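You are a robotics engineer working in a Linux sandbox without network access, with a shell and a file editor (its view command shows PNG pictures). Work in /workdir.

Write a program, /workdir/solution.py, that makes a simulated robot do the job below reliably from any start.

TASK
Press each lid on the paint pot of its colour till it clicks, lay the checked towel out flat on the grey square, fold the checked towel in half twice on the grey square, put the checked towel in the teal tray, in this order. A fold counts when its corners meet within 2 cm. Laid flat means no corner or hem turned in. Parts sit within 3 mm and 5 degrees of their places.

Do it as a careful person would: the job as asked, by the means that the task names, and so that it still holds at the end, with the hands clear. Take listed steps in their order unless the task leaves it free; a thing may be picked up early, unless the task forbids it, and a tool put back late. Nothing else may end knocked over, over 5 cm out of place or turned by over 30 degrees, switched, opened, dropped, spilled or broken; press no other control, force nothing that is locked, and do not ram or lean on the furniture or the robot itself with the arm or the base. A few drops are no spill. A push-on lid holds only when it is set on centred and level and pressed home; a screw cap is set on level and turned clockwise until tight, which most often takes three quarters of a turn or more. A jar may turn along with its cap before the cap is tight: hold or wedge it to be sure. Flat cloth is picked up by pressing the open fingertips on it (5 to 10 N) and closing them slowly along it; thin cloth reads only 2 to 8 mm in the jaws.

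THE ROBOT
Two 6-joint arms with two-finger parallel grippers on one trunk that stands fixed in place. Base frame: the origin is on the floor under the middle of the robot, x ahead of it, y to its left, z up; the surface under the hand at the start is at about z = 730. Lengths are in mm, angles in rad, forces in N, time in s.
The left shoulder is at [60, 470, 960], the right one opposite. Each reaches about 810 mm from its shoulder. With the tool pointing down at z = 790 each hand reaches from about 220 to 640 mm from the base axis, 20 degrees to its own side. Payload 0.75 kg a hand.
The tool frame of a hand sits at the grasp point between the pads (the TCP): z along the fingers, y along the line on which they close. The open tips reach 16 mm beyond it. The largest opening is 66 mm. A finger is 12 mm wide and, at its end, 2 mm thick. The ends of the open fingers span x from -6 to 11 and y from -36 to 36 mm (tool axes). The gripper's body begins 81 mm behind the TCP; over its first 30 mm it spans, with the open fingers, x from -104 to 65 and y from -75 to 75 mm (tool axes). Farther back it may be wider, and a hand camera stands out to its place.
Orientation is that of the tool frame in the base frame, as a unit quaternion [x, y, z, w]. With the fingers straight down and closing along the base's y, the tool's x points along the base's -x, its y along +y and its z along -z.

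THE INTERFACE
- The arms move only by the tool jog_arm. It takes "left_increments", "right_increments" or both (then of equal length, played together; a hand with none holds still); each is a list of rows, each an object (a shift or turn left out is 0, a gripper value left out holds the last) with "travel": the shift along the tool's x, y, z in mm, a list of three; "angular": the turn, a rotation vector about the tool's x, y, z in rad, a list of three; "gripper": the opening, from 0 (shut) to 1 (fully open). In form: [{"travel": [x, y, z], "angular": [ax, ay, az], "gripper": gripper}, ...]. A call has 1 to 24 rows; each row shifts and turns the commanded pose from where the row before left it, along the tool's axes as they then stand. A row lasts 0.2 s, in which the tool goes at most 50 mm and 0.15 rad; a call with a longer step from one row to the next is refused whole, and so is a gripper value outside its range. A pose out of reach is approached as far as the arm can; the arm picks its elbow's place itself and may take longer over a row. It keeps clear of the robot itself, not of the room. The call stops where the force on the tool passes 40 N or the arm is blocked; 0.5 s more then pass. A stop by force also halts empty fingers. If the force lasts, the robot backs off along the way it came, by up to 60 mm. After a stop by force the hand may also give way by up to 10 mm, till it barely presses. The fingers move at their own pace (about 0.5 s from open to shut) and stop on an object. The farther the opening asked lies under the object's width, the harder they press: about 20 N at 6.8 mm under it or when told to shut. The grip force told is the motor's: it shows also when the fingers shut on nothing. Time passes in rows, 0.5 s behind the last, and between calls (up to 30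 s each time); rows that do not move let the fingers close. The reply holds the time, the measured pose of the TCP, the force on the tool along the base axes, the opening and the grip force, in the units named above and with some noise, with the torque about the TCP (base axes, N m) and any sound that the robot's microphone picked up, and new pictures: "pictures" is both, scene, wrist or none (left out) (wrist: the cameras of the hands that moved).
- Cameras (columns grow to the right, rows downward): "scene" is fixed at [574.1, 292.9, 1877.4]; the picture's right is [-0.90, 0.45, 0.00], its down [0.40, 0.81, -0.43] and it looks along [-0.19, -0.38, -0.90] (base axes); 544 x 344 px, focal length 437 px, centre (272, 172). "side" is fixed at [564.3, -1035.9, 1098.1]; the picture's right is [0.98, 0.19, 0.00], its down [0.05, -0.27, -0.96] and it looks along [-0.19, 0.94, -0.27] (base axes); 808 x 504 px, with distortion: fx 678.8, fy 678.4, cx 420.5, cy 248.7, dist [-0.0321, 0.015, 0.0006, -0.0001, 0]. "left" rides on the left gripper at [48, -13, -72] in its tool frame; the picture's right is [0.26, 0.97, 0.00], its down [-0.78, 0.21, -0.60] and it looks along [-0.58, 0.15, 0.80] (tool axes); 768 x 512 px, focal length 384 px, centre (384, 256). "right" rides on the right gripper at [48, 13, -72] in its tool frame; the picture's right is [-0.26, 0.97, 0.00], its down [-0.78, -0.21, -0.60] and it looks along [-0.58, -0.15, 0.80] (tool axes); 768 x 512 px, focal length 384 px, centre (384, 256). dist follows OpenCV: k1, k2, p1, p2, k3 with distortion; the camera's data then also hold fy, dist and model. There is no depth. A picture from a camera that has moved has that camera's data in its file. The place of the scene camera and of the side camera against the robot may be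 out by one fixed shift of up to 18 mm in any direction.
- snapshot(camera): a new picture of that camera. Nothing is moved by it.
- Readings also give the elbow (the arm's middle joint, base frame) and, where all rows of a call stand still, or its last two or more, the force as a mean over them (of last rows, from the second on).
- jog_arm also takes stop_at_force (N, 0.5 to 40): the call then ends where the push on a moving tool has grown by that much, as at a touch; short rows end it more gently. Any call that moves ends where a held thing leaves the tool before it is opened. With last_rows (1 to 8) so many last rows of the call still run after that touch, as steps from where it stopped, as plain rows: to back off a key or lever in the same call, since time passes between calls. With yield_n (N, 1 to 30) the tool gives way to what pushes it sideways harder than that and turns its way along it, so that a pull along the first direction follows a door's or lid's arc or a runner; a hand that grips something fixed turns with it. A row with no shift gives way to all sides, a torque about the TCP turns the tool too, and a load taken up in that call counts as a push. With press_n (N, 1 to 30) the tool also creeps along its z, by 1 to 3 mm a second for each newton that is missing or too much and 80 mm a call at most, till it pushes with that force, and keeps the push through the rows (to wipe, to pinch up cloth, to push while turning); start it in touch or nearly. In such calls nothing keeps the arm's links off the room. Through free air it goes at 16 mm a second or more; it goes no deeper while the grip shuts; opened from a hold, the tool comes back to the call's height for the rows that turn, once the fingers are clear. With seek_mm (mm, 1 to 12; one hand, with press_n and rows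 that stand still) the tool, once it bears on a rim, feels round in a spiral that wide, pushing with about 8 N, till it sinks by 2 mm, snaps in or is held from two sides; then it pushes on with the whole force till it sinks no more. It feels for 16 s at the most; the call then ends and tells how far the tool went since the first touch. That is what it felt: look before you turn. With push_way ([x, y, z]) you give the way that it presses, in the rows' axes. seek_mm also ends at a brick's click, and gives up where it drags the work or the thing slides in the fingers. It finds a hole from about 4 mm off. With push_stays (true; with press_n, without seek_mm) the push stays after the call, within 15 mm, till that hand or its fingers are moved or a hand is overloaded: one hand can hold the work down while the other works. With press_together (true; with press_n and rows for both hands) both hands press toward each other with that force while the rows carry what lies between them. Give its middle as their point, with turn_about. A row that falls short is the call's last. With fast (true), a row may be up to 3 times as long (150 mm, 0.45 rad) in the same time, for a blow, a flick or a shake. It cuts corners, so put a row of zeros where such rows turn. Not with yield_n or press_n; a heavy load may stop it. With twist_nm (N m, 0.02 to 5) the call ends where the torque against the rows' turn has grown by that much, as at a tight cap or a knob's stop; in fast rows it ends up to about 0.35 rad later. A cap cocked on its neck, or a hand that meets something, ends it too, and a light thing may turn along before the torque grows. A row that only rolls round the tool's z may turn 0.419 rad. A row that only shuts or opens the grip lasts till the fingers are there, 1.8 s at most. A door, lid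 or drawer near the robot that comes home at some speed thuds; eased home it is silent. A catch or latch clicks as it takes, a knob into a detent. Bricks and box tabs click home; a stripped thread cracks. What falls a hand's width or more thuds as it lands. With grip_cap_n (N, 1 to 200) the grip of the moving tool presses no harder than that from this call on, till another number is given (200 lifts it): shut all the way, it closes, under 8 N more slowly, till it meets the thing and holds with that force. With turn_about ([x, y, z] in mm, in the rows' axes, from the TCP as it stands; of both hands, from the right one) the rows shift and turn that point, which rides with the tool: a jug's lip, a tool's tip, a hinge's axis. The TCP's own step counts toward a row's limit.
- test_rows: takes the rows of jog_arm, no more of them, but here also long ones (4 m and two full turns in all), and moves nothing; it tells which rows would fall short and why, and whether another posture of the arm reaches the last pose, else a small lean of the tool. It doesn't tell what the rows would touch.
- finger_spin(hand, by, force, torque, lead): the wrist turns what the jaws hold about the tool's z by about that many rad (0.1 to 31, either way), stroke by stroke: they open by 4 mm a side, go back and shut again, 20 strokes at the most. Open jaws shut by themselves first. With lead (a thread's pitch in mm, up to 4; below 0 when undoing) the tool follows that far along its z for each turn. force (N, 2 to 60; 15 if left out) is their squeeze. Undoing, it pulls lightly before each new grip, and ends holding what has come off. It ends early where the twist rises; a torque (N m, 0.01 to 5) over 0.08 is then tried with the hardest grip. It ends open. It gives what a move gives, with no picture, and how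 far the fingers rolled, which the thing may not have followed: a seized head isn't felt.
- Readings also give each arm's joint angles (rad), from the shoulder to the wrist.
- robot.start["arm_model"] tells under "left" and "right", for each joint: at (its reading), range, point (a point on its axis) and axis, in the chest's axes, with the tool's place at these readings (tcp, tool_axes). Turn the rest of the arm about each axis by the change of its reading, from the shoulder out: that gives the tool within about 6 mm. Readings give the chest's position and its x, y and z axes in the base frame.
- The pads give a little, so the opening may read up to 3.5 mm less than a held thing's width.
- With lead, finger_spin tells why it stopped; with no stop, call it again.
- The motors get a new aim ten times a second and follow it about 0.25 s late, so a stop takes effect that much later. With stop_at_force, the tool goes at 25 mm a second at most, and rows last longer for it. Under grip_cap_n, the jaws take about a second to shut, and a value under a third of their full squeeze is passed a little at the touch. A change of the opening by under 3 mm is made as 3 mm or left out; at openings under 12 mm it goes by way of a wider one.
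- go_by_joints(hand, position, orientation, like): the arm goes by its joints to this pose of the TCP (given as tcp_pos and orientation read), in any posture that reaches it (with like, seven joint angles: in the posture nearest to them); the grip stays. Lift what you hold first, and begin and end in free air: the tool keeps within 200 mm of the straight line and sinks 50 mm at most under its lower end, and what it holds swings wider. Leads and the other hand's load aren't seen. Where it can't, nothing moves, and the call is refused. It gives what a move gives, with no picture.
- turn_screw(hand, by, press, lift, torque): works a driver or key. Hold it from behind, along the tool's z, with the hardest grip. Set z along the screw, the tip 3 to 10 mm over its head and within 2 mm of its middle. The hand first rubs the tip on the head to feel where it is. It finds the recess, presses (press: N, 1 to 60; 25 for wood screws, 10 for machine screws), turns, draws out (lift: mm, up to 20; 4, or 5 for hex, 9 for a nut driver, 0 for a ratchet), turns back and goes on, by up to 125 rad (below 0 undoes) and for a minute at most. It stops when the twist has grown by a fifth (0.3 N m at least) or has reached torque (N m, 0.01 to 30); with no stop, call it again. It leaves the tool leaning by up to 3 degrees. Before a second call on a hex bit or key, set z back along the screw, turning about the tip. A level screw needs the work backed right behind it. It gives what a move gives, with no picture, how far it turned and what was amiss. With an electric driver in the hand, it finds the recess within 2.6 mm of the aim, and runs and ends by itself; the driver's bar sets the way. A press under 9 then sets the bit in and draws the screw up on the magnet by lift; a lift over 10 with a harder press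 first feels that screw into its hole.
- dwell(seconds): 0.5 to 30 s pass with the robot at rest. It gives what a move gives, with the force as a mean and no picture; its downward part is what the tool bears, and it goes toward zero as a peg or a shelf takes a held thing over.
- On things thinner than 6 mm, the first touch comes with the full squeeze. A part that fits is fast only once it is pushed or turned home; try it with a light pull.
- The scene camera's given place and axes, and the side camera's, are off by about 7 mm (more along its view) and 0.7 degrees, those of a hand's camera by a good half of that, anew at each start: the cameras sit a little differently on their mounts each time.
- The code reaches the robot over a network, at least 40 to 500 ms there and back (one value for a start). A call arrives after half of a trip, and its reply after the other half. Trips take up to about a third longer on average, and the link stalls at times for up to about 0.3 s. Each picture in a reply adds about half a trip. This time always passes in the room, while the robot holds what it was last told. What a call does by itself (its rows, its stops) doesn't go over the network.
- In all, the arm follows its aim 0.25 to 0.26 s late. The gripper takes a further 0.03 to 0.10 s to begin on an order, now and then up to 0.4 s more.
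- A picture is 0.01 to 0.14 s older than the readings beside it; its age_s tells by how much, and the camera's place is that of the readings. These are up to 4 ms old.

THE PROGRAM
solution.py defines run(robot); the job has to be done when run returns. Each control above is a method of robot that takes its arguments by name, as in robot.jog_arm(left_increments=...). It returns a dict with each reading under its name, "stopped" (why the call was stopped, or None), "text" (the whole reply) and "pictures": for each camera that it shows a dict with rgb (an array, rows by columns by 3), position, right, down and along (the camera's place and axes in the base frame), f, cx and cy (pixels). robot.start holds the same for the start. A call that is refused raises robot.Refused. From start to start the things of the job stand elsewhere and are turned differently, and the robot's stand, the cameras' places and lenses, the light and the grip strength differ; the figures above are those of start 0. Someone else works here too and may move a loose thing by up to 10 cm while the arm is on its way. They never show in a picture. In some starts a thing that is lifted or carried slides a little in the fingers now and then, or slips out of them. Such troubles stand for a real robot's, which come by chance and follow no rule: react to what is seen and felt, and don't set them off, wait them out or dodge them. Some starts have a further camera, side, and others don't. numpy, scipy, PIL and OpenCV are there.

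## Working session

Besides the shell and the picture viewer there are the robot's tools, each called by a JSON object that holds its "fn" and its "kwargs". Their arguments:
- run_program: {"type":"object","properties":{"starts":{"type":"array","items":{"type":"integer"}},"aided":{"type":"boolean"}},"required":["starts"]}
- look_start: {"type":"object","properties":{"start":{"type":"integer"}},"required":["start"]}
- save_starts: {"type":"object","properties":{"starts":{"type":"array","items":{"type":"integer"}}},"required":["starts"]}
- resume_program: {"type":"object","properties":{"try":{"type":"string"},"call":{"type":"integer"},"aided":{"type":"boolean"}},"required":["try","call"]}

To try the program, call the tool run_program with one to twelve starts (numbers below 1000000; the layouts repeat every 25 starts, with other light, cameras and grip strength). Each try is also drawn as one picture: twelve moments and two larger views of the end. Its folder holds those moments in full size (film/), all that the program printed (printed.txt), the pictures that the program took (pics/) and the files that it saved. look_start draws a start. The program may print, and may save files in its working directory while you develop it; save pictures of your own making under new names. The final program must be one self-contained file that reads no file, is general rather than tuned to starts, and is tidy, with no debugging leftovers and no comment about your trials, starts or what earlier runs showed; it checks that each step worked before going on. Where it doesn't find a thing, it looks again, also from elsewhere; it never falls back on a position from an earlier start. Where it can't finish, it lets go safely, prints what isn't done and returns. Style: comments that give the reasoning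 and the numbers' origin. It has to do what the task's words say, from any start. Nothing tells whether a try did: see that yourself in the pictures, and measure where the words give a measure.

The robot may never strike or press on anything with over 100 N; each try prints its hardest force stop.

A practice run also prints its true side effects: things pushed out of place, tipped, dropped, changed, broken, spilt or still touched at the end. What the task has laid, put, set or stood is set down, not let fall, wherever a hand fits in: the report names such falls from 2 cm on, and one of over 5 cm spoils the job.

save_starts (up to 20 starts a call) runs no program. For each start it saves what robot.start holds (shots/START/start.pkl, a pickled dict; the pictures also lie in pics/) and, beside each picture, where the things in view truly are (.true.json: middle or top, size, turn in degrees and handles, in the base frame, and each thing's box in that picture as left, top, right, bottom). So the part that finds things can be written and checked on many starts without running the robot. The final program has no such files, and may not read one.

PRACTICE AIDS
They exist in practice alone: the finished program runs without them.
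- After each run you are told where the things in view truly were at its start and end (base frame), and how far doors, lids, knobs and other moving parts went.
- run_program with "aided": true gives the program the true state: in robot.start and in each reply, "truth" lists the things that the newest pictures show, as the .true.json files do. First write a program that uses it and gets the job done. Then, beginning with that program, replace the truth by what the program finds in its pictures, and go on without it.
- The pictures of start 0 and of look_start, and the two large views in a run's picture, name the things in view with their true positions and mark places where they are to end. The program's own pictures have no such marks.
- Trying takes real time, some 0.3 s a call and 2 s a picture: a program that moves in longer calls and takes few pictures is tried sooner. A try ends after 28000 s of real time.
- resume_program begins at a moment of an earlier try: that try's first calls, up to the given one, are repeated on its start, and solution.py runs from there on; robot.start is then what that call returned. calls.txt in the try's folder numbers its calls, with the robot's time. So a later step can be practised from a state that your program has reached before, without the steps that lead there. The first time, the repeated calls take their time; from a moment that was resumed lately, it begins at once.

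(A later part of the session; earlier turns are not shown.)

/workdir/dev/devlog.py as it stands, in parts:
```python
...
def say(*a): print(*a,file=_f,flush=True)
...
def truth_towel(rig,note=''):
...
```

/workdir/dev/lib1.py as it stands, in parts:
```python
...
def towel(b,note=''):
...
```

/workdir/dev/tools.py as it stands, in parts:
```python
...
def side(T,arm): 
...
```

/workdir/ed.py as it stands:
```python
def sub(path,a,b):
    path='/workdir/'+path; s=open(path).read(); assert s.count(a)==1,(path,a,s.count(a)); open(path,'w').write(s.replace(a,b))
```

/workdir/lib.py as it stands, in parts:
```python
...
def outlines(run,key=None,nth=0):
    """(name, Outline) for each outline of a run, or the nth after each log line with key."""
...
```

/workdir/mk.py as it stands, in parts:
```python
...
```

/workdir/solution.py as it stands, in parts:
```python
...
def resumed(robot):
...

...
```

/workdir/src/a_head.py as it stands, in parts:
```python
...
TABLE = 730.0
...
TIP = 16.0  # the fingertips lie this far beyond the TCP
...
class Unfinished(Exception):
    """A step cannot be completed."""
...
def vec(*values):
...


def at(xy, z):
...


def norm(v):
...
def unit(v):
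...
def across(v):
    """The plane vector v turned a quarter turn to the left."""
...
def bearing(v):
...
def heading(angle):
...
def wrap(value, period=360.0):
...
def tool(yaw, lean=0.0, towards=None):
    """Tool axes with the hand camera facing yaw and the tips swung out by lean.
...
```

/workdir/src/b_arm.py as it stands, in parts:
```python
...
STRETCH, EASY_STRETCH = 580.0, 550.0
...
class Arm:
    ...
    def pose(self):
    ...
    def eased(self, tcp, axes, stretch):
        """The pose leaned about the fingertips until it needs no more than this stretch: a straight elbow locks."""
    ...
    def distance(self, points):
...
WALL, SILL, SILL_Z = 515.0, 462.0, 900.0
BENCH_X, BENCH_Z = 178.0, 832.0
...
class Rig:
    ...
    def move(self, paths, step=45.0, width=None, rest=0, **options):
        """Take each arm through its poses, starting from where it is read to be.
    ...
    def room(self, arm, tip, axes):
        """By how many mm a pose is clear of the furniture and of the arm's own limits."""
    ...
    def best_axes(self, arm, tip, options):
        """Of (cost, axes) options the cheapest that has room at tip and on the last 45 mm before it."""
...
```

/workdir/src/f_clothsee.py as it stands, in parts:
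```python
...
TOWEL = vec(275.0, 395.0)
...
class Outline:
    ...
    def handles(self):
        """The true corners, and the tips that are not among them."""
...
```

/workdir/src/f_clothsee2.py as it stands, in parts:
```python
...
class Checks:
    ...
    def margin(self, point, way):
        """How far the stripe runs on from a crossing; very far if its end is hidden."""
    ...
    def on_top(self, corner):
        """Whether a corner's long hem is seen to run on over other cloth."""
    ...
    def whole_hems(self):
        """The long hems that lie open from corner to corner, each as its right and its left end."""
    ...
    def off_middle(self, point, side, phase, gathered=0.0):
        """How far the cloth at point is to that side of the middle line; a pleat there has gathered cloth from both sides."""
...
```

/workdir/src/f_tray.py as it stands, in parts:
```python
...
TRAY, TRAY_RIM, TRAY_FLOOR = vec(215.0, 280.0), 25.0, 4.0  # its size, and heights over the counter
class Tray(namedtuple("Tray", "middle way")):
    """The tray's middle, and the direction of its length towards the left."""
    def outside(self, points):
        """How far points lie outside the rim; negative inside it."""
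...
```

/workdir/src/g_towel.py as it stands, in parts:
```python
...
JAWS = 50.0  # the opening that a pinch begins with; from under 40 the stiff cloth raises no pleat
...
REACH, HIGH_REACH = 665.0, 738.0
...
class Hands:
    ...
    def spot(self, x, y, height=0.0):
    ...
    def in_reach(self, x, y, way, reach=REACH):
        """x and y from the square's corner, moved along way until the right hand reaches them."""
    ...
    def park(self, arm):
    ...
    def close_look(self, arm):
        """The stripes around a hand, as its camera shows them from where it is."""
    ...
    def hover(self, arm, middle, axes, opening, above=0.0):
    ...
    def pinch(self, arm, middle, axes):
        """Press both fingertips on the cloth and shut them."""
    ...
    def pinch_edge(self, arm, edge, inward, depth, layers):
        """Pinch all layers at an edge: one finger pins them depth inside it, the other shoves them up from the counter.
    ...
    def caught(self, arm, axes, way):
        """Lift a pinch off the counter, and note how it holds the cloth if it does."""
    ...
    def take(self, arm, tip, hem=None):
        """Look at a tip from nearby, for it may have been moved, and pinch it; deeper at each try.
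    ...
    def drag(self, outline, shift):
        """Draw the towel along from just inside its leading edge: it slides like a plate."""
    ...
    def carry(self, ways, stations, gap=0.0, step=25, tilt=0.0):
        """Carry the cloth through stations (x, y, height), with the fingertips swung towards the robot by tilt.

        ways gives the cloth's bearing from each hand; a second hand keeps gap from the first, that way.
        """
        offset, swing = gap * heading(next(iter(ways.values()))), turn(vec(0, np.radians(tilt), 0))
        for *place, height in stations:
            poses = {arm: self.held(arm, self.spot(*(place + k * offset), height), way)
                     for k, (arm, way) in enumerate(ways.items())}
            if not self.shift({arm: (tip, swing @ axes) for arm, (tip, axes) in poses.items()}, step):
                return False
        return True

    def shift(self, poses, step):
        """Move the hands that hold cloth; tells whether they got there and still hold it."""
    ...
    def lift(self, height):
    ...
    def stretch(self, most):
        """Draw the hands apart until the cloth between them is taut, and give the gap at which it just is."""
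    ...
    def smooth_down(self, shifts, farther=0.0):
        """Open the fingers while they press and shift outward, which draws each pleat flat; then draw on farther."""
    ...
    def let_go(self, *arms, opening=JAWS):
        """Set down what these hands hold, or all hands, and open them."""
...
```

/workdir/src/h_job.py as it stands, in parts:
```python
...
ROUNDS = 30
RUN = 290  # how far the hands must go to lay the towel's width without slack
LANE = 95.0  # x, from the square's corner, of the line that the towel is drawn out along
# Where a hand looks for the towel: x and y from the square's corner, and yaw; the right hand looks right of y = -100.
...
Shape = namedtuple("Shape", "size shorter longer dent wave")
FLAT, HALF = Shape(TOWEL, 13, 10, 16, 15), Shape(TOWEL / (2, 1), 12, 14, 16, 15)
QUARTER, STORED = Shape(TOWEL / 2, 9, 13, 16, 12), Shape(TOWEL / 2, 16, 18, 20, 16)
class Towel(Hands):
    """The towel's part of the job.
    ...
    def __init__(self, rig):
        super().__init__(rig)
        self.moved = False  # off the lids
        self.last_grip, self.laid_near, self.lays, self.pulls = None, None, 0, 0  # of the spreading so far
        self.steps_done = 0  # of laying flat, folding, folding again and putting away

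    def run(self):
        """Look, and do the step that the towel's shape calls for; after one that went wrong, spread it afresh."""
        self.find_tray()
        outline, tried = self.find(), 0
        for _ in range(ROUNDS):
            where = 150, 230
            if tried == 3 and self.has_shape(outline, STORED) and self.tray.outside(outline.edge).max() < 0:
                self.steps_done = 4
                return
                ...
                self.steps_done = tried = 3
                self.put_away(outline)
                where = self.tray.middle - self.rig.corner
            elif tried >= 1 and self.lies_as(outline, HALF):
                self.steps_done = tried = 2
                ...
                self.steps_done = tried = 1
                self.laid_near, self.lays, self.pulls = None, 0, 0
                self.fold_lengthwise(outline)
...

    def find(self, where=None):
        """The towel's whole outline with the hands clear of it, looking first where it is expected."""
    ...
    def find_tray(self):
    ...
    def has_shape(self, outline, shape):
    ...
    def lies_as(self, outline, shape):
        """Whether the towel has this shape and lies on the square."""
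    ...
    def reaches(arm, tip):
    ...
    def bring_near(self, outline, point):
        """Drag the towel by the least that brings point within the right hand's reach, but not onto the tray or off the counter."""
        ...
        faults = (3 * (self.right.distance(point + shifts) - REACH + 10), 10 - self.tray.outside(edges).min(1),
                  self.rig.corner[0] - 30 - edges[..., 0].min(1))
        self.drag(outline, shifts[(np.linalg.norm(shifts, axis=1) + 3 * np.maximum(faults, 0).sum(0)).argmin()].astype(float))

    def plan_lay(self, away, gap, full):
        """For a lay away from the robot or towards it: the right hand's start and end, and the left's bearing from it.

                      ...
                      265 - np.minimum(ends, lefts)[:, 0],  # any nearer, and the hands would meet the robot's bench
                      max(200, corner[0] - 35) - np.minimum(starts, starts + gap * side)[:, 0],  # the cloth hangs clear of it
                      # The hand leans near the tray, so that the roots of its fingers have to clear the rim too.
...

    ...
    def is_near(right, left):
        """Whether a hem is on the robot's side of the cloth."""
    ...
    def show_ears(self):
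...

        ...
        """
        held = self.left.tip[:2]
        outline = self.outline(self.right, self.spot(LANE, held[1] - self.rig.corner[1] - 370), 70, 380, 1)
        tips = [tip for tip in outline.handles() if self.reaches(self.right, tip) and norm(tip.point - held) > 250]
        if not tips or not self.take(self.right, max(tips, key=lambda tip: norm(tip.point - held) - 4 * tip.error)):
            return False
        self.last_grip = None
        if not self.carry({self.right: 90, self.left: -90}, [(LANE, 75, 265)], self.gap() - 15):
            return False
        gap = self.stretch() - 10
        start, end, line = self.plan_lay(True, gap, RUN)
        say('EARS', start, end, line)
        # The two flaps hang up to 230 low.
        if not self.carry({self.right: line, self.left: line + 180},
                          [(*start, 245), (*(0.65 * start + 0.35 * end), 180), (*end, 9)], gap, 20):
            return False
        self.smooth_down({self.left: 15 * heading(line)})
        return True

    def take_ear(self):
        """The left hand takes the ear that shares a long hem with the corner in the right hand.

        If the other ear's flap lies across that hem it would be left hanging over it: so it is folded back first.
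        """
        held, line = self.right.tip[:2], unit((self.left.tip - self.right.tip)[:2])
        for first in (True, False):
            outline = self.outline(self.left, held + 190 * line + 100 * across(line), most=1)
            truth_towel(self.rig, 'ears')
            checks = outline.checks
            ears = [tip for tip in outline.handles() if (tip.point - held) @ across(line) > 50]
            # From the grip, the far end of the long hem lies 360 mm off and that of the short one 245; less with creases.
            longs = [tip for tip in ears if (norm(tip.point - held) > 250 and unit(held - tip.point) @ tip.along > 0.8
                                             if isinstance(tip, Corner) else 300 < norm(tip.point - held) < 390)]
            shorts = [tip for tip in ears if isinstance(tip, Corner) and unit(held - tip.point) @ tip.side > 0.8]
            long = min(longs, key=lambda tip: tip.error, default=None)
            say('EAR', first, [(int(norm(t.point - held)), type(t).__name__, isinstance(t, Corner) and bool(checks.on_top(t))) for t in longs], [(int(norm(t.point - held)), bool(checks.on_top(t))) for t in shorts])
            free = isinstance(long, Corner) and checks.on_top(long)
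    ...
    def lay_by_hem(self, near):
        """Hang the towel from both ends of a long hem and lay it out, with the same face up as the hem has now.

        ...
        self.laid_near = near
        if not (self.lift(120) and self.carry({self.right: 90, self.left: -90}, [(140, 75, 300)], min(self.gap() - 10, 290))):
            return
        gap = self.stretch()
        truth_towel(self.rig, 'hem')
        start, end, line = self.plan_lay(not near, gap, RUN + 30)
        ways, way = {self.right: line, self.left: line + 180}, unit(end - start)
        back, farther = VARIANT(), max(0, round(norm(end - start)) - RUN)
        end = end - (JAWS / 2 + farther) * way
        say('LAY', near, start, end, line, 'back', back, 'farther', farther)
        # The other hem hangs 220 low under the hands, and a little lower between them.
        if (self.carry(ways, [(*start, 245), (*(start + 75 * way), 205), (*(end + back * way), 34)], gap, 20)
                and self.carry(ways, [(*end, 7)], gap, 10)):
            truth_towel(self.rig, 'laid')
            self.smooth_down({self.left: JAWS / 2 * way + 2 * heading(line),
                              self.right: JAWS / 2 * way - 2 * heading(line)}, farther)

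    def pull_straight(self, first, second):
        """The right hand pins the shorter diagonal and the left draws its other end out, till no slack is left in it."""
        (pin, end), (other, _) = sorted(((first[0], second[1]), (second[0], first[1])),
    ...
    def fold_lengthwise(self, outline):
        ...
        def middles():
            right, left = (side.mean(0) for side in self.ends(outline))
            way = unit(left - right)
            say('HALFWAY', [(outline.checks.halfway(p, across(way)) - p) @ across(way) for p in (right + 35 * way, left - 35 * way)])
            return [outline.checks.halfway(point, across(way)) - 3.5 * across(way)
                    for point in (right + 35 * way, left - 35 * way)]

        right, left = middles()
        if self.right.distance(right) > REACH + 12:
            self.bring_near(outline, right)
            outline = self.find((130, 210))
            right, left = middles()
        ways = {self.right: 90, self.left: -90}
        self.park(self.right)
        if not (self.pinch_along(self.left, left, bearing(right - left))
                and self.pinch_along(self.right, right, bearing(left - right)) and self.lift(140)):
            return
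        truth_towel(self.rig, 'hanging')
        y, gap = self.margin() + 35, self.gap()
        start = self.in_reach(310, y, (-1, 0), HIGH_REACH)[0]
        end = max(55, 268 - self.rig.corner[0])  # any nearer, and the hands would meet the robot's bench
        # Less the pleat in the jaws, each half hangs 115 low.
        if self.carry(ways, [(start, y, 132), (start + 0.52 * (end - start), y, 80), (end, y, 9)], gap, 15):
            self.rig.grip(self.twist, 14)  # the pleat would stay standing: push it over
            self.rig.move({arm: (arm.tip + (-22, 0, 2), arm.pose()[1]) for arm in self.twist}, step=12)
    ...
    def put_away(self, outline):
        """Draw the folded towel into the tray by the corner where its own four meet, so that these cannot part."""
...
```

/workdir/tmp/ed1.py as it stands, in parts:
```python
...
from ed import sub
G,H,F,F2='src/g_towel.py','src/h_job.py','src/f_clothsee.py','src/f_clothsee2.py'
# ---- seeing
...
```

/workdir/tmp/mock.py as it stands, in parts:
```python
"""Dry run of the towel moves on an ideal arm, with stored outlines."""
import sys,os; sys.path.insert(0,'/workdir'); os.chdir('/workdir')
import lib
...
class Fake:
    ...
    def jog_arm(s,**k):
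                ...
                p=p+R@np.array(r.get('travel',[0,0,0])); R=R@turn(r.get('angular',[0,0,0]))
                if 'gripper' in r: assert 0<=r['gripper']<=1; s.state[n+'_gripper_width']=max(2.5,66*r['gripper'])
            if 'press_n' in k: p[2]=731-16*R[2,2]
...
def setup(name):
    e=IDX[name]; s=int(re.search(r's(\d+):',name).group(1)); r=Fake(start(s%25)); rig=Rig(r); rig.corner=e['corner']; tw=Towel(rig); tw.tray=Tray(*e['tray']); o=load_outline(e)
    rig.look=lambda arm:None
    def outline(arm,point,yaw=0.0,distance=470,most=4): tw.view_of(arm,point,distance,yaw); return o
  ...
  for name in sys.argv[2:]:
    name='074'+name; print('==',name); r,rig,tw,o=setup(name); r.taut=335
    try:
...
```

```bash
cd /workdir; cat > tmp/ed2.py <<'E'
import sys; sys.path.insert(0,'/workdir')
from ed import sub
H='src/h_job.py'
def cut(a,b,new):
    s=open('/workdir/'+H).read(); i=s.index(a); j=s.index(b,i); open('/workdir/'+H,'w').write(s[:i]+new+s[j:])
sub(H,'''LANE = 95.0''','''EDGE = -22.0  # x, from the square's corner, of the counter's front edge
LANE = 95.0''')
sub(H,'''                self.put_away(outline)
                where = self.tray.middle - self.rig.corner
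''','''                where = self.tray.middle - self.rig.corner if self.put_away(outline) else (100, 80)
''')
sub(H,'self.laid_near, self.lays, self.pulls = None, 0, 0','self.lays, self.pulls, self.misses = 0, 0, 0')
sub(H,'''self.last_grip, self.laid_near, self.lays, self.pulls = None, None, 0, 0  # of the spreading so far
''','''self.last_grip, self.lays, self.pulls = None, 0, 0  # of the spreading so far
        self.misses = 0  # pinches that missed a layer of the folded towel
''')
sub(H,'self.rig.corner[0] - 30 - edges','self.rig.corner[0] + EDGE + 12 - edges')
sub(H,'''                      max(200, corner[0] - 35)''','''                      np.maximum(ends, lefts)[:, 0] - (corner[0] + SILL - 92),  # the finger rail is 75 to each side
                      max(200, corner[0] - 35)''')
cut('''        say('HEMS\'''','''            way = unit(left.point - right.point)
            if not self.reaches''','''        say('HEMS', round(outline.area / TOWEL.prod(), 2), len(hems), 'pulls', self.pulls, 'lays', self.lays)
        diagonals = outline.checks.diagonals()
        if self.has_shape(outline, FLAT):
            say('DRAG')
            self.drag(outline, self.rig.corner + (15, self.margin()) - outline.edge.min(0))
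        elif diagonals and 0.8 < norm(diagonals[0][1].point - diagonals[0][0].point) / norm(TOWEL) < 0.985 and self.pulls < 4:
            self.pulls += 1
            self.pull_straight(*diagonals)
        elif hems and self.lays < 4:
            right, left = max(hems, key=lambda hem: self.is_near(*hem))
''')
sub(H,'''        first = -150 - self.rig.corner[1]  # as far''','''        first = -175 - self.rig.corner[1]  # as far''')
sub(H,'(0, -1))[1] + 335)','(0, -1))[1] + 305)')
sub(H,'(LANE, first + 400, 285)','(LANE, first + 375, 285)')
cut('''        If that is a diagonal, the other two''','''    def lay_by_hem''','''        If that is a diagonal, the other two corners then stick out towards the robot, one flap on the other.
        The hand holds on whose corner shares a long hem with the upper one.
        """
        held = self.left.tip[:2]
        for back in (385, 290):
            outline = self.outline(self.right, self.spot(LANE, held[1] - self.rig.corner[1] - back), 80, 440, 1)
            tips = [tip for tip in outline.handles() if norm(tip.point - held) > 270]
            if tips:
                break
        else:
            return False
        tip = max(tips, key=lambda tip: norm(tip.point - held) - 4 * tip.error)
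        if not (self.reaches(self.right, tip) and self.take(self.right, tip)):
            return False
        if self.right.width > 4 and not isinstance(self.taken[self.right], Corner):
            return False
        if not self.carry({self.right: 90, self.left: -90}, [(LANE, 75, 265)], self.gap() - 15):
            return False
        gap = self.stretch(440) - 10
        if gap < 380:  # no diagonal: that leaves about 415
            self.carry({self.right: 90, self.left: -90}, [(LANE, 75, 30)], gap)
            self.last_grip = self.left.tip[:2]
            return False
        self.last_grip = None
        start, end, line = self.plan_lay(True, gap, RUN)
        # The flaps hang side by side, and the one nearer the robot ends on top. Which that is depends on the face that was up.
        surest = min(self.taken.values(), key=lambda tip: tip.error)
        mirrored = isinstance(surest, Corner) and across(surest.along) @ surest.side > 0
        say('EARS', 'mirror' if mirrored else 'plain' if isinstance(surest, Corner) else 'unknown', start, end, line)
        if not self.carry({self.right: line, self.left: line + 180},  # the flaps hang up to 230 low
                          [(*start, 245), (*(0.65 * start + 0.35 * end), 180), (*end, 9)], gap, 20):
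            return False
        self.smooth_down({self.right: -15 * heading(line)} if mirrored else {self.left: 15 * heading(line)})
        return True

    def take_ear(self):
        """The free hand takes the ear that shares a long hem with the corner in the other.

        If the other ear's flap lies across that hem it would be left hanging over it: so it is folded back first.
        """
        holder, arm = (self.right, self.left) if self.right in self.twist else (self.left, self.right)
        held, line = holder.tip[:2], unit((arm.tip - holder.tip)[:2])
        out = across(line) * np.sign(line[1])
        for first in (True, False):
            outline = self.outline(arm, held + 215 * line + 135 * out, 0, 490, 1)
            truth_towel(self.rig, 'ears')
            checks = outline.checks
            ears = [tip for tip in outline.handles() if (tip.point - held) @ out > 50 and norm(tip.point - held) < 390]
            # From the grip, the far end of the long hem lies 360 mm off and that of the short one 245; less with creases.
            longs = [tip for tip in ears if (norm(tip.point - held) > 250 and unit(held - tip.point) @ tip.along > 0.8
                                             if isinstance(tip, Corner) else norm(tip.point - held) > 300)]
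            shorts = [tip for tip in ears if isinstance(tip, Corner) and unit(held - tip.point) @ tip.side > 0.8]
            long = min(longs, key=lambda tip: tip.error, default=None)
            say('EAR', first, [(int(norm(t.point - held)), type(t).__name__, isinstance(t, Corner) and bool(checks.on_top(t))) for t in longs], [(int(norm(t.point - held)), bool(checks.on_top(t))) for t in shorts])
            free = isinstance(long, Corner) and checks.on_top(long)
            if first and shorts and not free and (long is None or checks.on_top(shorts[0])):
                if not (self.reaches(arm, shorts[0]) and self.take(arm, shorts[0])):
                    return False
                here, there = arm.tip[:2] - self.rig.corner, held + 205 * line - 50 * out - self.rig.corner
                self.carry({arm: bearing(shorts[0].inward)},
                           [(*(0.8 * here + 0.2 * there), 70), (*(0.4 * here + 0.6 * there), 90), (*there, 35)])
                self.let_go(arm)
            elif long is not None and self.reaches(arm, long):
                way = unit(held - long.point)
                self.twist[holder] += wrap(bearing(line) - bearing(-way))
                return self.take(arm, long, long.along if isinstance(long, Corner) else way)
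            else:
                break
        return False

''')
cut('''    def lay_by_hem''','''        way, slack = unit(end.point''','''    def lay_by_hem(self, near):
        """Hang the towel from both ends of a long hem and lay it out, with the same face up as the hem has now.

        The pleats run along the hem; slanting ones would leave ridges across the towel. Beyond them a strip
        hangs down, which the drag would tuck under: so the hands stay above it until the end.
        """
        if not (self.lift(120) and self.carry({self.right: 90, self.left: -90}, [(140, 75, 300)], min(self.gap() - 10, 290))):
            return
        gap = self.stretch(350)
        truth_towel(self.rig, 'hem')
        if near and self.rig.corner[0] + EDGE > BENCH_X + 20:
            self.lay_over_edge(gap)
        else:
            self.lay_on_counter(near, gap)

    def lay_over_edge(self, gap):
        """Lay the towel towards the robot and drop the strip past the counter's edge: drawn back over that, it comes out flat."""
        corner, ways = self.rig.corner, {self.right: 90, self.left: -90}
        end = max(EDGE - 10, BENCH_X + 18 - corner[0])
        y = min(self.margin() + 30, 385 - gap - corner[1])  # farther left, the hand would meet its own arm's base
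        start = self.in_reach(end + RUN + 30, y, (-1, 0), HIGH_REACH)[0]
        say('LAY', True, start, end, y, 'back', 'E', 'farther', 0)
        # The other hem hangs 220 low under the hands, and a little lower between them. The tilt keeps the hands off the bench.
        if (self.carry(ways, [(start, y, 245), (start - 75, y, 205)], gap, 20)
                and self.carry(ways, [(end, y, 36)], gap, 20, tilt=25)):
            self.let_go(opening=24)
            truth_towel(self.rig, 'laid')
            self.park(self.right)
            outline = self.outline(self.left, self.spot(130, y + gap / 2), most=1)
            if outline.found:
                right, far = outline.edge[:, 1].min() - corner[1], outline.edge[:, 0].max() - corner[0]
                self.drag(outline, vec(np.clip(TOWEL[0] + 22 - far, 60, 130), np.clip(self.margin() - right, -70, 70)))

    def lay_on_counter(self, near, gap):
        """Lay the towel out; the hands come down backwards, so that the strip slides out, and smooth their pleats."""
        start, end, line = self.plan_lay(not near, gap, RUN + 30)
        ways, way = {self.right: line, self.left: line + 180}, unit(end - start)
        farther = max(0, round(norm(end - start)) - RUN)
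        end = end - (JAWS / 2 + farther) * way
        say('LAY', near, start, end, line, 'back', 15, 'farther', farther)
        if (self.carry(ways, [(*start, 245), (*(start + 75 * way), 205), (*(end + 15 * way), 34)], gap, 20)
                and self.carry(ways, [(*end, 7)], gap, 10)):
            truth_towel(self.rig, 'laid')
            self.smooth_down({self.left: JAWS / 2 * way + 2 * heading(line),
                              self.right: JAWS / 2 * way - 2 * heading(line)}, farther)

    def pull_straight(self, shorter, longer):
        """The right hand pins the shorter diagonal and the left draws its other end out, till no slack is left in it."""
        (pin, end), (other, _) = shorter, longer
''')
cut('''    def pinch_along''','''        truth_towel(self.rig, 'hanging')''','''    def pinch_middle(self, arm, point, way, side, phase):
        """Raise a pleat along way on the towel's middle line, near point, and check it by the stripes.

        The finger that presses harder drags the cloth along: one degree of roll puts the pleat 4 mm aside.
        """
        axes = self.rig.best_axes(arm, at(point, TABLE), [(abs(lean) + 2 * abs(twist), tool(bearing(way) + twist, lean))
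                                                          for lean in range(-48, 49, 3) for twist in range(-24, 25, 8)])
        drift = 0.0
        for _ in range(4):
            self.hover(arm, point, axes, JAWS)
            first = self.close_look(arm).off_middle(point, side, phase)
            point = point - first * side
            self.pinch(arm, point - drift * side, axes)
            off = self.close_look(arm).off_middle(arm.tip[:2], side, phase, (JAWS - 3) / 2)
            say('MIDDLE', arm.name, 'first %.1f off %.1f drift %.1f tip %.1f' % (first, off, drift, (arm.tip[:2] - point) @ side))
            truth_towel(self.rig, 'pinched')
            if abs(off) < 5.5 and self.caught(arm, axes, bearing(way)):
                return True
            drift += 0.8 * off
            self.smooth_down({arm: -4 * way})
        return False

    def fold_lengthwise(self, outline):
        """Lift the towel by its long middle line, so that both halves hang alike, and lay it down doubled."""
        right, left = (side.mean(0) for side in self.ends(outline))
        if self.right.distance(right + 35 * unit(left - right)) > REACH + 12:
            self.bring_near(outline, right + 35 * unit(left - right))
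            outline = self.find((130, 210))
            right, left = (side.mean(0) for side in self.ends(outline))
        way, ways = unit(left - right), {self.right: 90, self.left: -90}
        phase = outline.checks.phase((right + left) / 2, across(way))
        say('HALFWAY', phase)
        self.park(self.right)
        if not (self.pinch_middle(self.left, left - 35 * way, -way, across(way), phase)
                and self.pinch_middle(self.right, right + 35 * way, way, across(way), phase) and self.lift(140)):
            return
''')
sub(H,'''        if not self.pinch_edge(self.left, left - (5, 0), way, 44, 5):  # the soft arm creeps outward as it presses
            return
''','''        depth = 44 + 5 * (self.misses % 3)
        if not self.pinch_edge(self.left, left - (3, 0), way, depth, 2):  # the soft arm creeps outward as it presses
            self.misses += 1
            return
''')
sub(H,'(norm(right - left) - 2 * 46)','(norm(right - left) - 2 * (depth + 1))')
sub(H,'''so that these cannot part."""''','''so that these cannot part.

        Tells whether it has been carried there.
        """''')
sub(H,'(-0.3, -0.95), 622) - place  # for this pinch the right hand must be nearly upright','(-0.3, -0.95), 560) - place  # for this pinch the right hand must be upright')
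sub(H,'''        if not any(self.pinch_edge(self.right, edge, way, depth, 7) for depth in (48, 54)):
            return
''','''        if not self.pinch_edge(self.right, edge, way, 48 + 4 * (self.misses % 3), 4):
            self.misses += 1
            return False
''')
sub(H,'''-along, 56, TRAY_FLOOR)
''','''-along, 56, TRAY_FLOOR)
        self.find_tray()
        return True
''')
sub(H,'''            if tried >= 2 and self.lies_as(outline, QUARTER):''','''            if tried >= 2 and self.lies_as(outline, QUARTER) or tried == 3 and self.has_shape(outline, QUARTER):''')
sub('src/f_clothsee2.py','''    def phase(''','''    def diagonals(self):
        """If all four corners show: the shorter and the longer diagonal, each as its right and its left end."""
        ends = self.corners + [end for hem in self.whole_hems() for end in hem if not isinstance(end, Corner)]
        if len(ends) != 4:
            return []
        middle = np.mean([end.point for end in ends], 0)
        ends.sort(key=lambda end: bearing(end.point - middle))
        return sorted((sorted(ends[k::2], key=lambda end: end.point[1]) for k in (0, 1)),
                      key=lambda pair: norm(pair[1].point - pair[0].point))

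    def phase(''')
sub('dev/devlog.py',"""
_RNG=np.random.default_rng(int(time.time()*1e3)%2**31)
def VARIANT(): return [10,20][_RNG.integers(2)]
""","\n")
E
python3 tmp/ed2.py; sed -i 's/^    rig.look=lambda arm:None/    rig.look=lambda arm:None; tw.close_look=lambda arm:type("C",(),dict(off_middle=lambda *a:0.0))()/; s/max(2.5,66\*r/max(getattr(s,"wmin",2.5),66*r/; s/r.taut=335/r.taut=335; r.wmin={"fold_across":4.2,"put_away":8.4}.get(sys.argv[1],2.5)/' tmp/mock.py; python3 tmp/mock.py spread s0:123 s24:322 2>&1 | tail -40;  python3 tmp/mock.py fold_lengthwise s24:322; python3 tmp/mock.py fold_across s24:347; python3 tmp/mock.py put_away s24:371; python3 - <<'E'
import pickle
I=pickle.load(open('/workdir/tmp/idx74.pkl','rb')); print(len(I), list(I)[:100])
E
```

```text
== 074s0:123
HEMS 0.55 0 pulls 0 lays 0
TIP [130.3 168.4] Corner 15  shift [0. 0.]
PINCH left [173.5 180.4] twist 0 2.5 0.1
TIP [352.3  54.1] Tip 108  shift [0. 0.]
PINCH right [342.7  97.8] twist -60 2.5 0.0
TAUT 459 []
EARS plain [30. 44.] [320.  44.] 90
EAR True [(328, 'Tip', False)] [(227, True)]
TIP [130.3 168.4] Corner 15  shift [0. 0.]
PINCH left [171.3 179.1] twist 0 2.5 0.1
EAR False [(328, 'Tip', False)] [(227, True)]
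TIP [169.4 333.6] Tip -62 hem shift [0. 0.]
PINCH left [222.6 317.9] twist 0 2.5 0.1
TAUT 342 [0.2 0.2 0.2 0.2 8.7]
LAY True [416.  44.] [151.  44.] 90 back 15 farther 30
t 131.79999999999998
== 074s24:322
HEMS 0.99 2 pulls 0 lays 0
SHAPE [275. 395.] off [-5.1 -0.9 -4.4 -0.9] dent 8.4 wave 4.6 area 0.99 [50. 52.] [330.5 446.5]
DRAG
t 14.799999999999997
== 074s24:322
HALFWAY 4.9
MIDDLE left first 0.0 off 0.0 drift 0.0 tip -0.7
PINCH left [201.9 404.2] twist 0 2.5 0.1
MIDDLE right first 0.0 off 0.0 drift 0.0 tip -0.9
PINCH right [194.3  99.1] twist 0 2.5 0.1
t 38.199999999999996
== 074s24:347
PINCH left [106.9 400. ] twist 90 4.2 0.1
t 36.0
== 074s24:371
PINCH right [133.5  39.2] twist -90 8.4 0.1
t 55.80000000000001
326 ['074s0:23', '074s0:25', '074s0:43', '074s0:45', '074s0:60', '074s0:68', '074s0:71', '074s0:86', '074s0:88', '074s0:123', '074s0:125', '074s0:133', '074s0:162', '074s0:179', '074s0:190', '074s0:192', '074s0:200', '074s0:231', '074s0:248', '074s0:259', '074s0:261', '074s0:269', '074s0:301', '074s0:303', '074s0:311', '074s0:344', '074s1:29', '074s1:31', '074s1:51', '074s1:54', '074s1:69', '074s1:71', '074s1:99', '074s1:101', '074s1:116', '074s1:118', '074s1:147', '074s1:149', '074s1:157', '074s1:188', '074s1:190', '074s1:205', '074s1:213', '074s1:215', '074s1:231', '074s1:239', '074s1:241', '074s1:256', '074s1:262', '074s1:264', '074s1:280', '074s1:288', '074s1:290', '074s1:305', '074s1:307', '074s1:335', '074s1:337', '074s1:357', '074s1:359', '074s1:374', '074s1:376', '074s1:408', '074s12:29', '074s12:31', '074s12:51', '074s12:53', '074s12:68', '074s12:70', '074s12:92', '074s12:94', '074s12:110', '074s12:118', '074s12:120', '074s12:136', '074s12:146', '074s12:148', '074s12:164', '074s12:166', '074s12:186', '074s12:188', '074s12:203', '074s12:205', '074s12:236',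 '074s12:238', '074s12:245', '074s12:247', '074s12:267', '074s12:269', '074s12:284', '074s12:286', '074s12:320', '074s12:322', '074s12:337', '074s12:347', '074s12:349', '074s12:365', '074s12:367', '074s12:397', '074s17:23', '074s17:25']
```

```bash
cd /workdir; python3 - <<'E'
import sys; sys.path.insert(0,'/workdir')
from ed import sub
H='src/h_job.py'
sub(H,'''            if tried == 3 and self.has_shape(outline, STORED) and self.tray.outside(outline.edge).max() < 0:
''','''            folded = self.has_shape(outline, STORED) if tried == 3 else tried == 2 and self.lies_as(outline, QUARTER)
            if folded and self.tray.outside(outline.edge).max() < 0:
''')
sub(H,'''            if tried >= 2 and self.lies_as(outline, QUARTER) or tried == 3 and self.has_shape(outline, QUARTER):''','''            if folded:''')
E
cat > tmp/ph.py <<'E'
import sys; sys.path.insert(0,'/workdir')
from lib import *
for run in('073','074','075'):
  for name,o in outlines(run):
    if not o.found or o.area<0.95*TOWEL.prod(): continue
    r,l=(s.mean(0) for s in Towel.ends(o)); way=unit(l-r); ph=o.checks.phase((r+l)/2,across(way))
    print(name,'%.2f'%(o.area/TOWEL.prod()),ph,['%.1f'%o.checks.off_middle(p,across(way),ph) for p in(r+35*way,l-35*way,r+35*way+12*across(way))])
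E
timeout 500 python3 tmp/ph.py
```

```text
073_start3:4 0.95 -4.9 ['-0.3', '-2.8', '12.5']
074_start0:162 0.97 -4.9 ['-0.9', '-3.4', '12.8']
074_start0:179 0.96 -4.9 ['0.8', '-0.4', '-2.7']
074_start0:190 0.98 -4.9 ['-1.6', '-1.1', '11.8']
074_start0:231 0.96 -4.9 ['3.5', '4.2', '-2.1']
074_start0:248 0.97 -4.9 ['4.7', '1.4', '-1.3']
074_start0:259 0.99 -4.9 ['2.6', '0.8', '15.1']
074_start24:309 0.96 4.9 ['-0.2', '-0.9', '12.3']
074_start24:322 0.99 4.9 ['0.3', '0.0', '12.4']
074_start8:220 0.96 4.9 ['-3.6', '-1.7', '9.2']
074_start8:233 0.98 4.9 ['0.6', '3.0', '13.0']
075_start102:397 0.95 4.9 ['9.0', '3.1', '-8.5']
075_start103:124 0.99 -4.9 ['-0.5', '-4.2', '11.6']
075_start103:137 0.99 -4.9 ['-1.5', '-3.5', '11.4']
075_start103:446 0.98 4.9 ['-1.5', '-1.9', '10.9']
075_start105:274 0.98 4.9 ['3.0', '1.3', '15.5']
075_start105:294 0.99 4.9 ['3.1', '1.6', '15.4']
075_start108:308 0.96 4.9 ['0.5', '0.5', '12.6']
075_start108:328 0.99 4.9 ['-0.8', '-0.2', '11.4']
075_start108:343 1.00 4.9 ['0.1', '-1.5', '12.1']
075_start119:424 0.99 4.9 ['0.9', '0.5', '13.0']
075_start119:436 0.99 4.9 ['1.8', '2.7', '14.0']
```

```bash
cd /workdir; cat > tmp/mock2.py <<'E'
import sys; sys.path.insert(0,'/workdir/tmp'); sys.path.insert(0,'/workdir')
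from mock import *
import mock,lib
L=pickle.load(open('/workdir/tmp/layouts.pkl','rb'))
for s in map(int,sys.argv[1:]):
    r,rig,tw,o=setup('074s24:322'); rig.corner=L[s][0]; tw.tray=Tray(*L[s][1]); r.taut=335; print('==',s,rig.corner)
    jog=rig.jog
    def j(rows,**k):
        rep=jog(rows,**k)
        if sys._getframe(2).f_code.co_name=='shift':
            for a in rows:
                t,R=a.pose(); print('   ',sys._getframe(4).f_code.co_name,a.name[0],t.round(),'dir',R[:,2].round(2).tolist(),'room %.0f'%rig.room(a,t,R))
        return rep
    rig.jog=j
    tw.twist[rig.left]=0; rig.move({rig.left:tw.held(rig.left,tw.spot(100,100,160),-90)},width=0)
    first=-175-rig.corner[1]; last=min(505,tw.in_reach(LANE,300,(0,-1))[1]+305)
    tw.carry({rig.left:-90},[(LANE,first+100,455),(LANE,first,435),(LANE,first+375,285),(LANE,last-15,110),(LANE,last,25)])
    tw.twist[rig.right]=0; rig.move({rig.right:tw.held(rig.right,tw.spot(100,60,100),90)},width=0)
    tw.drag=lambda o,s:print('drag',s)
    tw.lay_by_hem(True)
E
python3 tmp/mock2.py 1 19 23 8
```

```text
== 1 [230. -85.]
    <module> l [ 324.  -72. 1196.] dir [0.33, -0.68, -0.65] room 21
    <module> l [ 326. -179. 1150.] dir [0.34, -0.84, -0.43] room 21
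    <module> l [ 323.  207. 1028.] dir [0.01, -0.02, -1.0] room 79
    <module> l [322. 404. 831.] dir [-0.02, 0.01, -1.0] room 47
    <module> l [325. 419. 755.] dir [-0.0, -0.0, -1.0] room 28
    lay_by_hem l [331. 418. 860.] dir [0.03, -0.01, -1.0] room 49
    lay_by_hem r [334. -20. 872.] dir [0.03, 0.03, -1.0] room 65
    lay_by_hem r [ 372.   -9. 1007.] dir [0.1, 0.15, -0.98] room 22
    lay_by_hem l [ 370.  278. 1020.] dir [-0.03, 0.01, -1.0] room 76
TAUT 341 [-0.7 -0.7 -0.7  8.3]
LAY True 288.0 -32.0 52 back E farther 0
    lay_over_edge r [520. -31. 952.] dir [0.3, 0.28, -0.91] room 21
    lay_over_edge l [520. 303. 962.] dir [-0.03, 0.01, -1.0] room 58
    lay_over_edge r [440. -32. 935.] dir [0.1, 0.11, -0.99] room 21
    lay_over_edge l [441. 301. 947.] dir [0.03, -0.02, -1.0] room 73
    lay_over_edge r [198. -36. 763.] dir [-0.42, -0.01, -0.91] room 34
    lay_over_edge l [193. 308. 760.] dir [-0.44, 0.02, -0.9] room 31
drag [ 60. -70.]
== 19 [230.  15.]
    <module> l [ 326.  -75. 1182.] dir [0.33, -0.66, -0.67] room 21
    <module> l [ 325. -176. 1164.] dir [0.35, -0.85, -0.4] room 20
    <module> l [ 323.  207. 1027.] dir [0.01, -0.02, -1.0] room 79
    <module> l [322. 424. 832.] dir [-0.02, 0.01, -1.0] room 46
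    <module> l [325. 439. 755.] dir [-0.0, -0.0, -1.0] room 28
    lay_by_hem l [332. 438. 860.] dir [0.03, -0.01, -1.0] room 49
    lay_by_hem r [334.  80. 878.] dir [0.1, 0.19, -0.98] room 17
    lay_by_hem r [ 372.   90. 1031.] dir [0.27, 0.48, -0.83] room 20
    lay_by_hem l [ 371.  379. 1021.] dir [-0.03, 0.01, -1.0] room 79
TAUT 341 [-0.7 -0.7  0.6 12.5]
LAY True 288.0 -32.0 34.224933141809004 back E farther 0
    lay_over_edge r [520.  50. 948.] dir [0.42, 0.47, -0.78] room 20
    lay_over_edge l [520. 384. 964.] dir [-0.03, 0.0, -1.0] room 77
    lay_over_edge r [440.  51. 967.] dir [0.27, 0.37, -0.89] room 20
    lay_over_edge l [441. 385. 945.] dir [0.03, -0.0, -1.0] room 71
    lay_over_edge r [194.  40. 742.] dir [-0.44, -0.04, -0.9] room 17
    lay_over_edge l [192. 386. 763.] dir [-0.45, 0.0, -0.89] room 30
drag [60.  61.3]
== 23 [280.  65.]
    <module> l [ 376.  -77. 1183.] dir [0.4, -0.69, -0.6] room 21
    <module> l [ 374. -175. 1163.] dir [0.41, -0.84, -0.34] room 15
    <module> l [ 372.  206. 1029.] dir [0.01, -0.02, -1.0] room 74
    <module> l [372. 404. 829.] dir [-0.03, 0.01, -1.0] room 49
    <module> l [375. 419. 755.] dir [-0.0, -0.0, -1.0] room 33
    lay_by_hem l [382. 418. 862.] dir [0.04, -0.01, -1.0] room 52
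    lay_by_hem r [383. 130. 884.] dir [0.25, 0.44, -0.86] room 17
    lay_by_hem r [ 422.  140. 1032.] dir [0.4, 0.67, -0.62] room 21
    lay_by_hem l [ 422.  419. 1019.] dir [-0.03, 0.01, -1.0] room 77
TAUT 341 [-0.7 -0.7 -0.7  4.  16. ]
LAY True 288.0 -32.0 -16.140003432544972 back E farther 0
    lay_over_edge r [569.  49. 943.] dir [0.53, 0.53, -0.66] room 20
    lay_over_edge l [570. 382. 961.] dir [-0.03, -0.0, -1.0] room 33
    lay_over_edge r [491.  51. 970.] dir [0.37, 0.45, -0.81] room 20
    lay_over_edge l [492. 386. 948.] dir [0.03, -0.0, -1.0] room 75
    lay_over_edge r [243.  40. 741.] dir [-0.45, -0.04, -0.89] room 3
    lay_over_edge l [241. 386. 761.] dir [-0.45, 0.0, -0.89] room 53
drag [60. 70.]
== 8 [280. -35.]
    <module> l [ 376.  -76. 1185.] dir [0.4, -0.69, -0.6] room 21
    <module> l [ 374. -175. 1163.] dir [0.41, -0.84, -0.34] room 15
    <module> l [ 372.  206. 1029.] dir [0.01, -0.02, -1.0] room 74
    <module> l [372. 404. 829.] dir [-0.03, 0.01, -1.0] room 49
    <module> l [375. 419. 755.] dir [-0.0, -0.0, -1.0] room 33
    lay_by_hem l [382. 418. 862.] dir [0.04, -0.01, -1.0] room 52
    lay_by_hem r [384.  30. 877.] dir [0.08, 0.1, -0.99] room 17
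    lay_by_hem r [ 422.   40. 1031.] dir [0.29, 0.41, -0.86] room 23
    lay_by_hem l [ 421.  328. 1018.] dir [-0.03, 0.01, -1.0] room 74
TAUT 341 [-0.7 -0.7 -0.4 11.7]
LAY True 288.0 -32.0 52 back E farther 0
    lay_over_edge r [570.  18. 947.] dir [0.49, 0.46, -0.74] room 19
    lay_over_edge l [570. 351. 960.] dir [-0.03, 0.0, -1.0] room 28
    lay_over_edge r [490.  18. 966.] dir [0.32, 0.37, -0.87] room 21
    lay_over_edge l [492. 353. 949.] dir [0.03, -0.0, -1.0] room 76
    lay_over_edge r [244.  10. 744.] dir [-0.44, -0.03, -0.9] room 20
    lay_over_edge l [241. 354. 760.] dir [-0.45, 0.01, -0.89] room 54
drag [ 60.  -24.7]
```

```bash
cd /workdir; python3 - <<'E'
import sys; sys.path.insert(0,'/workdir')
from ed import sub
G='src/g_towel.py'
sub(G,'''            if not self.shift({arm: (tip, swing @ axes) for arm, (tip, axes) in poses.items()}, step):
''','''            if tilt:
                poses = {arm: (tip, arm.eased(tip - TIP * swing @ axes[:, 2], swing @ axes, EASY_STRETCH)[1])
                         for arm, (tip, axes) in poses.items()}
            if not self.shift(poses, step):
''')
E
python3 tmp/mock2.py 19 23 | grep -A1 " r \[[12][0-9][0-9]\."
cat > dev/e44.py <<'E'
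def run(robot):
    rig=resumed(robot); tw=Towel(rig)
    rig.truth={t['name']:t for t in robot.snapshot(camera='scene')['truth']}
    tw.find_tray(); tw.moved=True
    o=tw.find((150,230)); right,left=max(o.checks.whole_hems(),key=lambda h:tw.is_near(*h)); way=unit(left.point-right.point)
    if tw.take(tw.left,left,-way) and tw.take(tw.right,right,way): tw.lay_by_hem(True)
    tw.let_go(); truth_towel(rig,'step0')
    global ROUNDS; ROUNDS=6; n=[0]; sp=tw.spread; f1=tw.fold_lengthwise
    def spread(o):
        if n[0] or not tw.has_shape(o,FLAT) and not o.checks.diagonals(): raise Unfinished('stop')
        sp(o)
    def fold(o): n[0]=1; f1(o)
    tw.spread=spread; tw.fold_lengthwise=fold
    try: tw.run(); print('done')
    except Unfinished as e: print(e)
    truth_towel(rig,'step3')
HALF,QUARTER,STORED=Shape(TOWEL/(2,1),20,25,28,25),Shape(TOWEL/2,20,25,28,25),Shape(TOWEL/2,60,60,60,60)
E
python3 mk.py dev/e44.py --from 075_start103
```

```text
    lay_over_edge r [194.  41. 742.] dir [-0.42, 0.04, -0.91] room 26
    lay_over_edge l [192. 386. 763.] dir [-0.45, 0.0, -0.89] room 30
--
    lay_over_edge r [243.  40. 741.] dir [-0.38, 0.14, -0.91] room 26
    lay_over_edge l [241. 386. 761.] dir [-0.45, 0.0, -0.89] room 53
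```

{"fn": "resume_program", "kwargs": {"try": "075_start103", "call": 138, "aided": true}}

```text
start 103: the program ran to its end; ended at 388 s after 92 calls; force stops 0; side effects: none; picture: runs/077_start103/film.png
truly, at the start (base frame, mm): four-pot paint set middle [448.0, -371.0, 750.0], turned -88.0 degrees; blue paint lid middle [410.0, -449.0, 735.0], turned -44.0 degrees; yellow paint lid middle [282.0, -402.0, 735.0], turned 35.0 degrees; purple paint lid middle [263.0, -271.0, 735.0], turned -177.0 degrees; orange paint lid middle [469.0, -273.0, 735.0], turned -80.0 degrees; checked towel middle [346.0, -118.0, 747.0], its own corners [[270.0, 24.0, 749.0], [266.0, -66.0, 731.0], [480.0, -183.0, 731.0], [465.0, -134.0, 733.0]], 24% lying open; grey square top [480.0, 295.0, 730.0], turned -90.0 degrees; towel tray top [622.0, -160.0, 734.0], turned -90.0 degrees; teal tray middle [622.0, -160.0, 742.0], turned -90.0 degrees
truly, at the end (base frame, mm): four-pot paint set middle [448.0, -371.0, 750.0], turned -88.0 degrees; blue paint lid middle [410.0, -449.0, 735.0], turned -44.0 degrees; yellow paint lid middle [282.0, -402.0, 735.0], turned 35.0 degrees; purple paint lid middle [263.0, -271.0, 735.0], turned -177.0 degrees; orange paint lid middle [469.0, -273.0, 735.0], turned -80.0 degrees; checked towel middle [314.0, 215.0, 733.0], its own corners [[337.0, 9.0, 737.0], [331.0, 16.0, 739.0], [409.0, 400.0, 744.0], [406.0, 394.0, 738.0]], 50% lying open; grey square top [480.0, 295.0, 730.0], turned -90.0 degrees; towel tray top [622.0, -160.0, 734.0], turned -90.0 degrees; teal tray middle [622.0, -160.0, 742.0], turned -90.0 degrees
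truly, parts that move: second window handle turns from 0 (shut) to 90 (open) degrees: 0 at the start, 0 to 0 on the way, 0 at the end
stop
```

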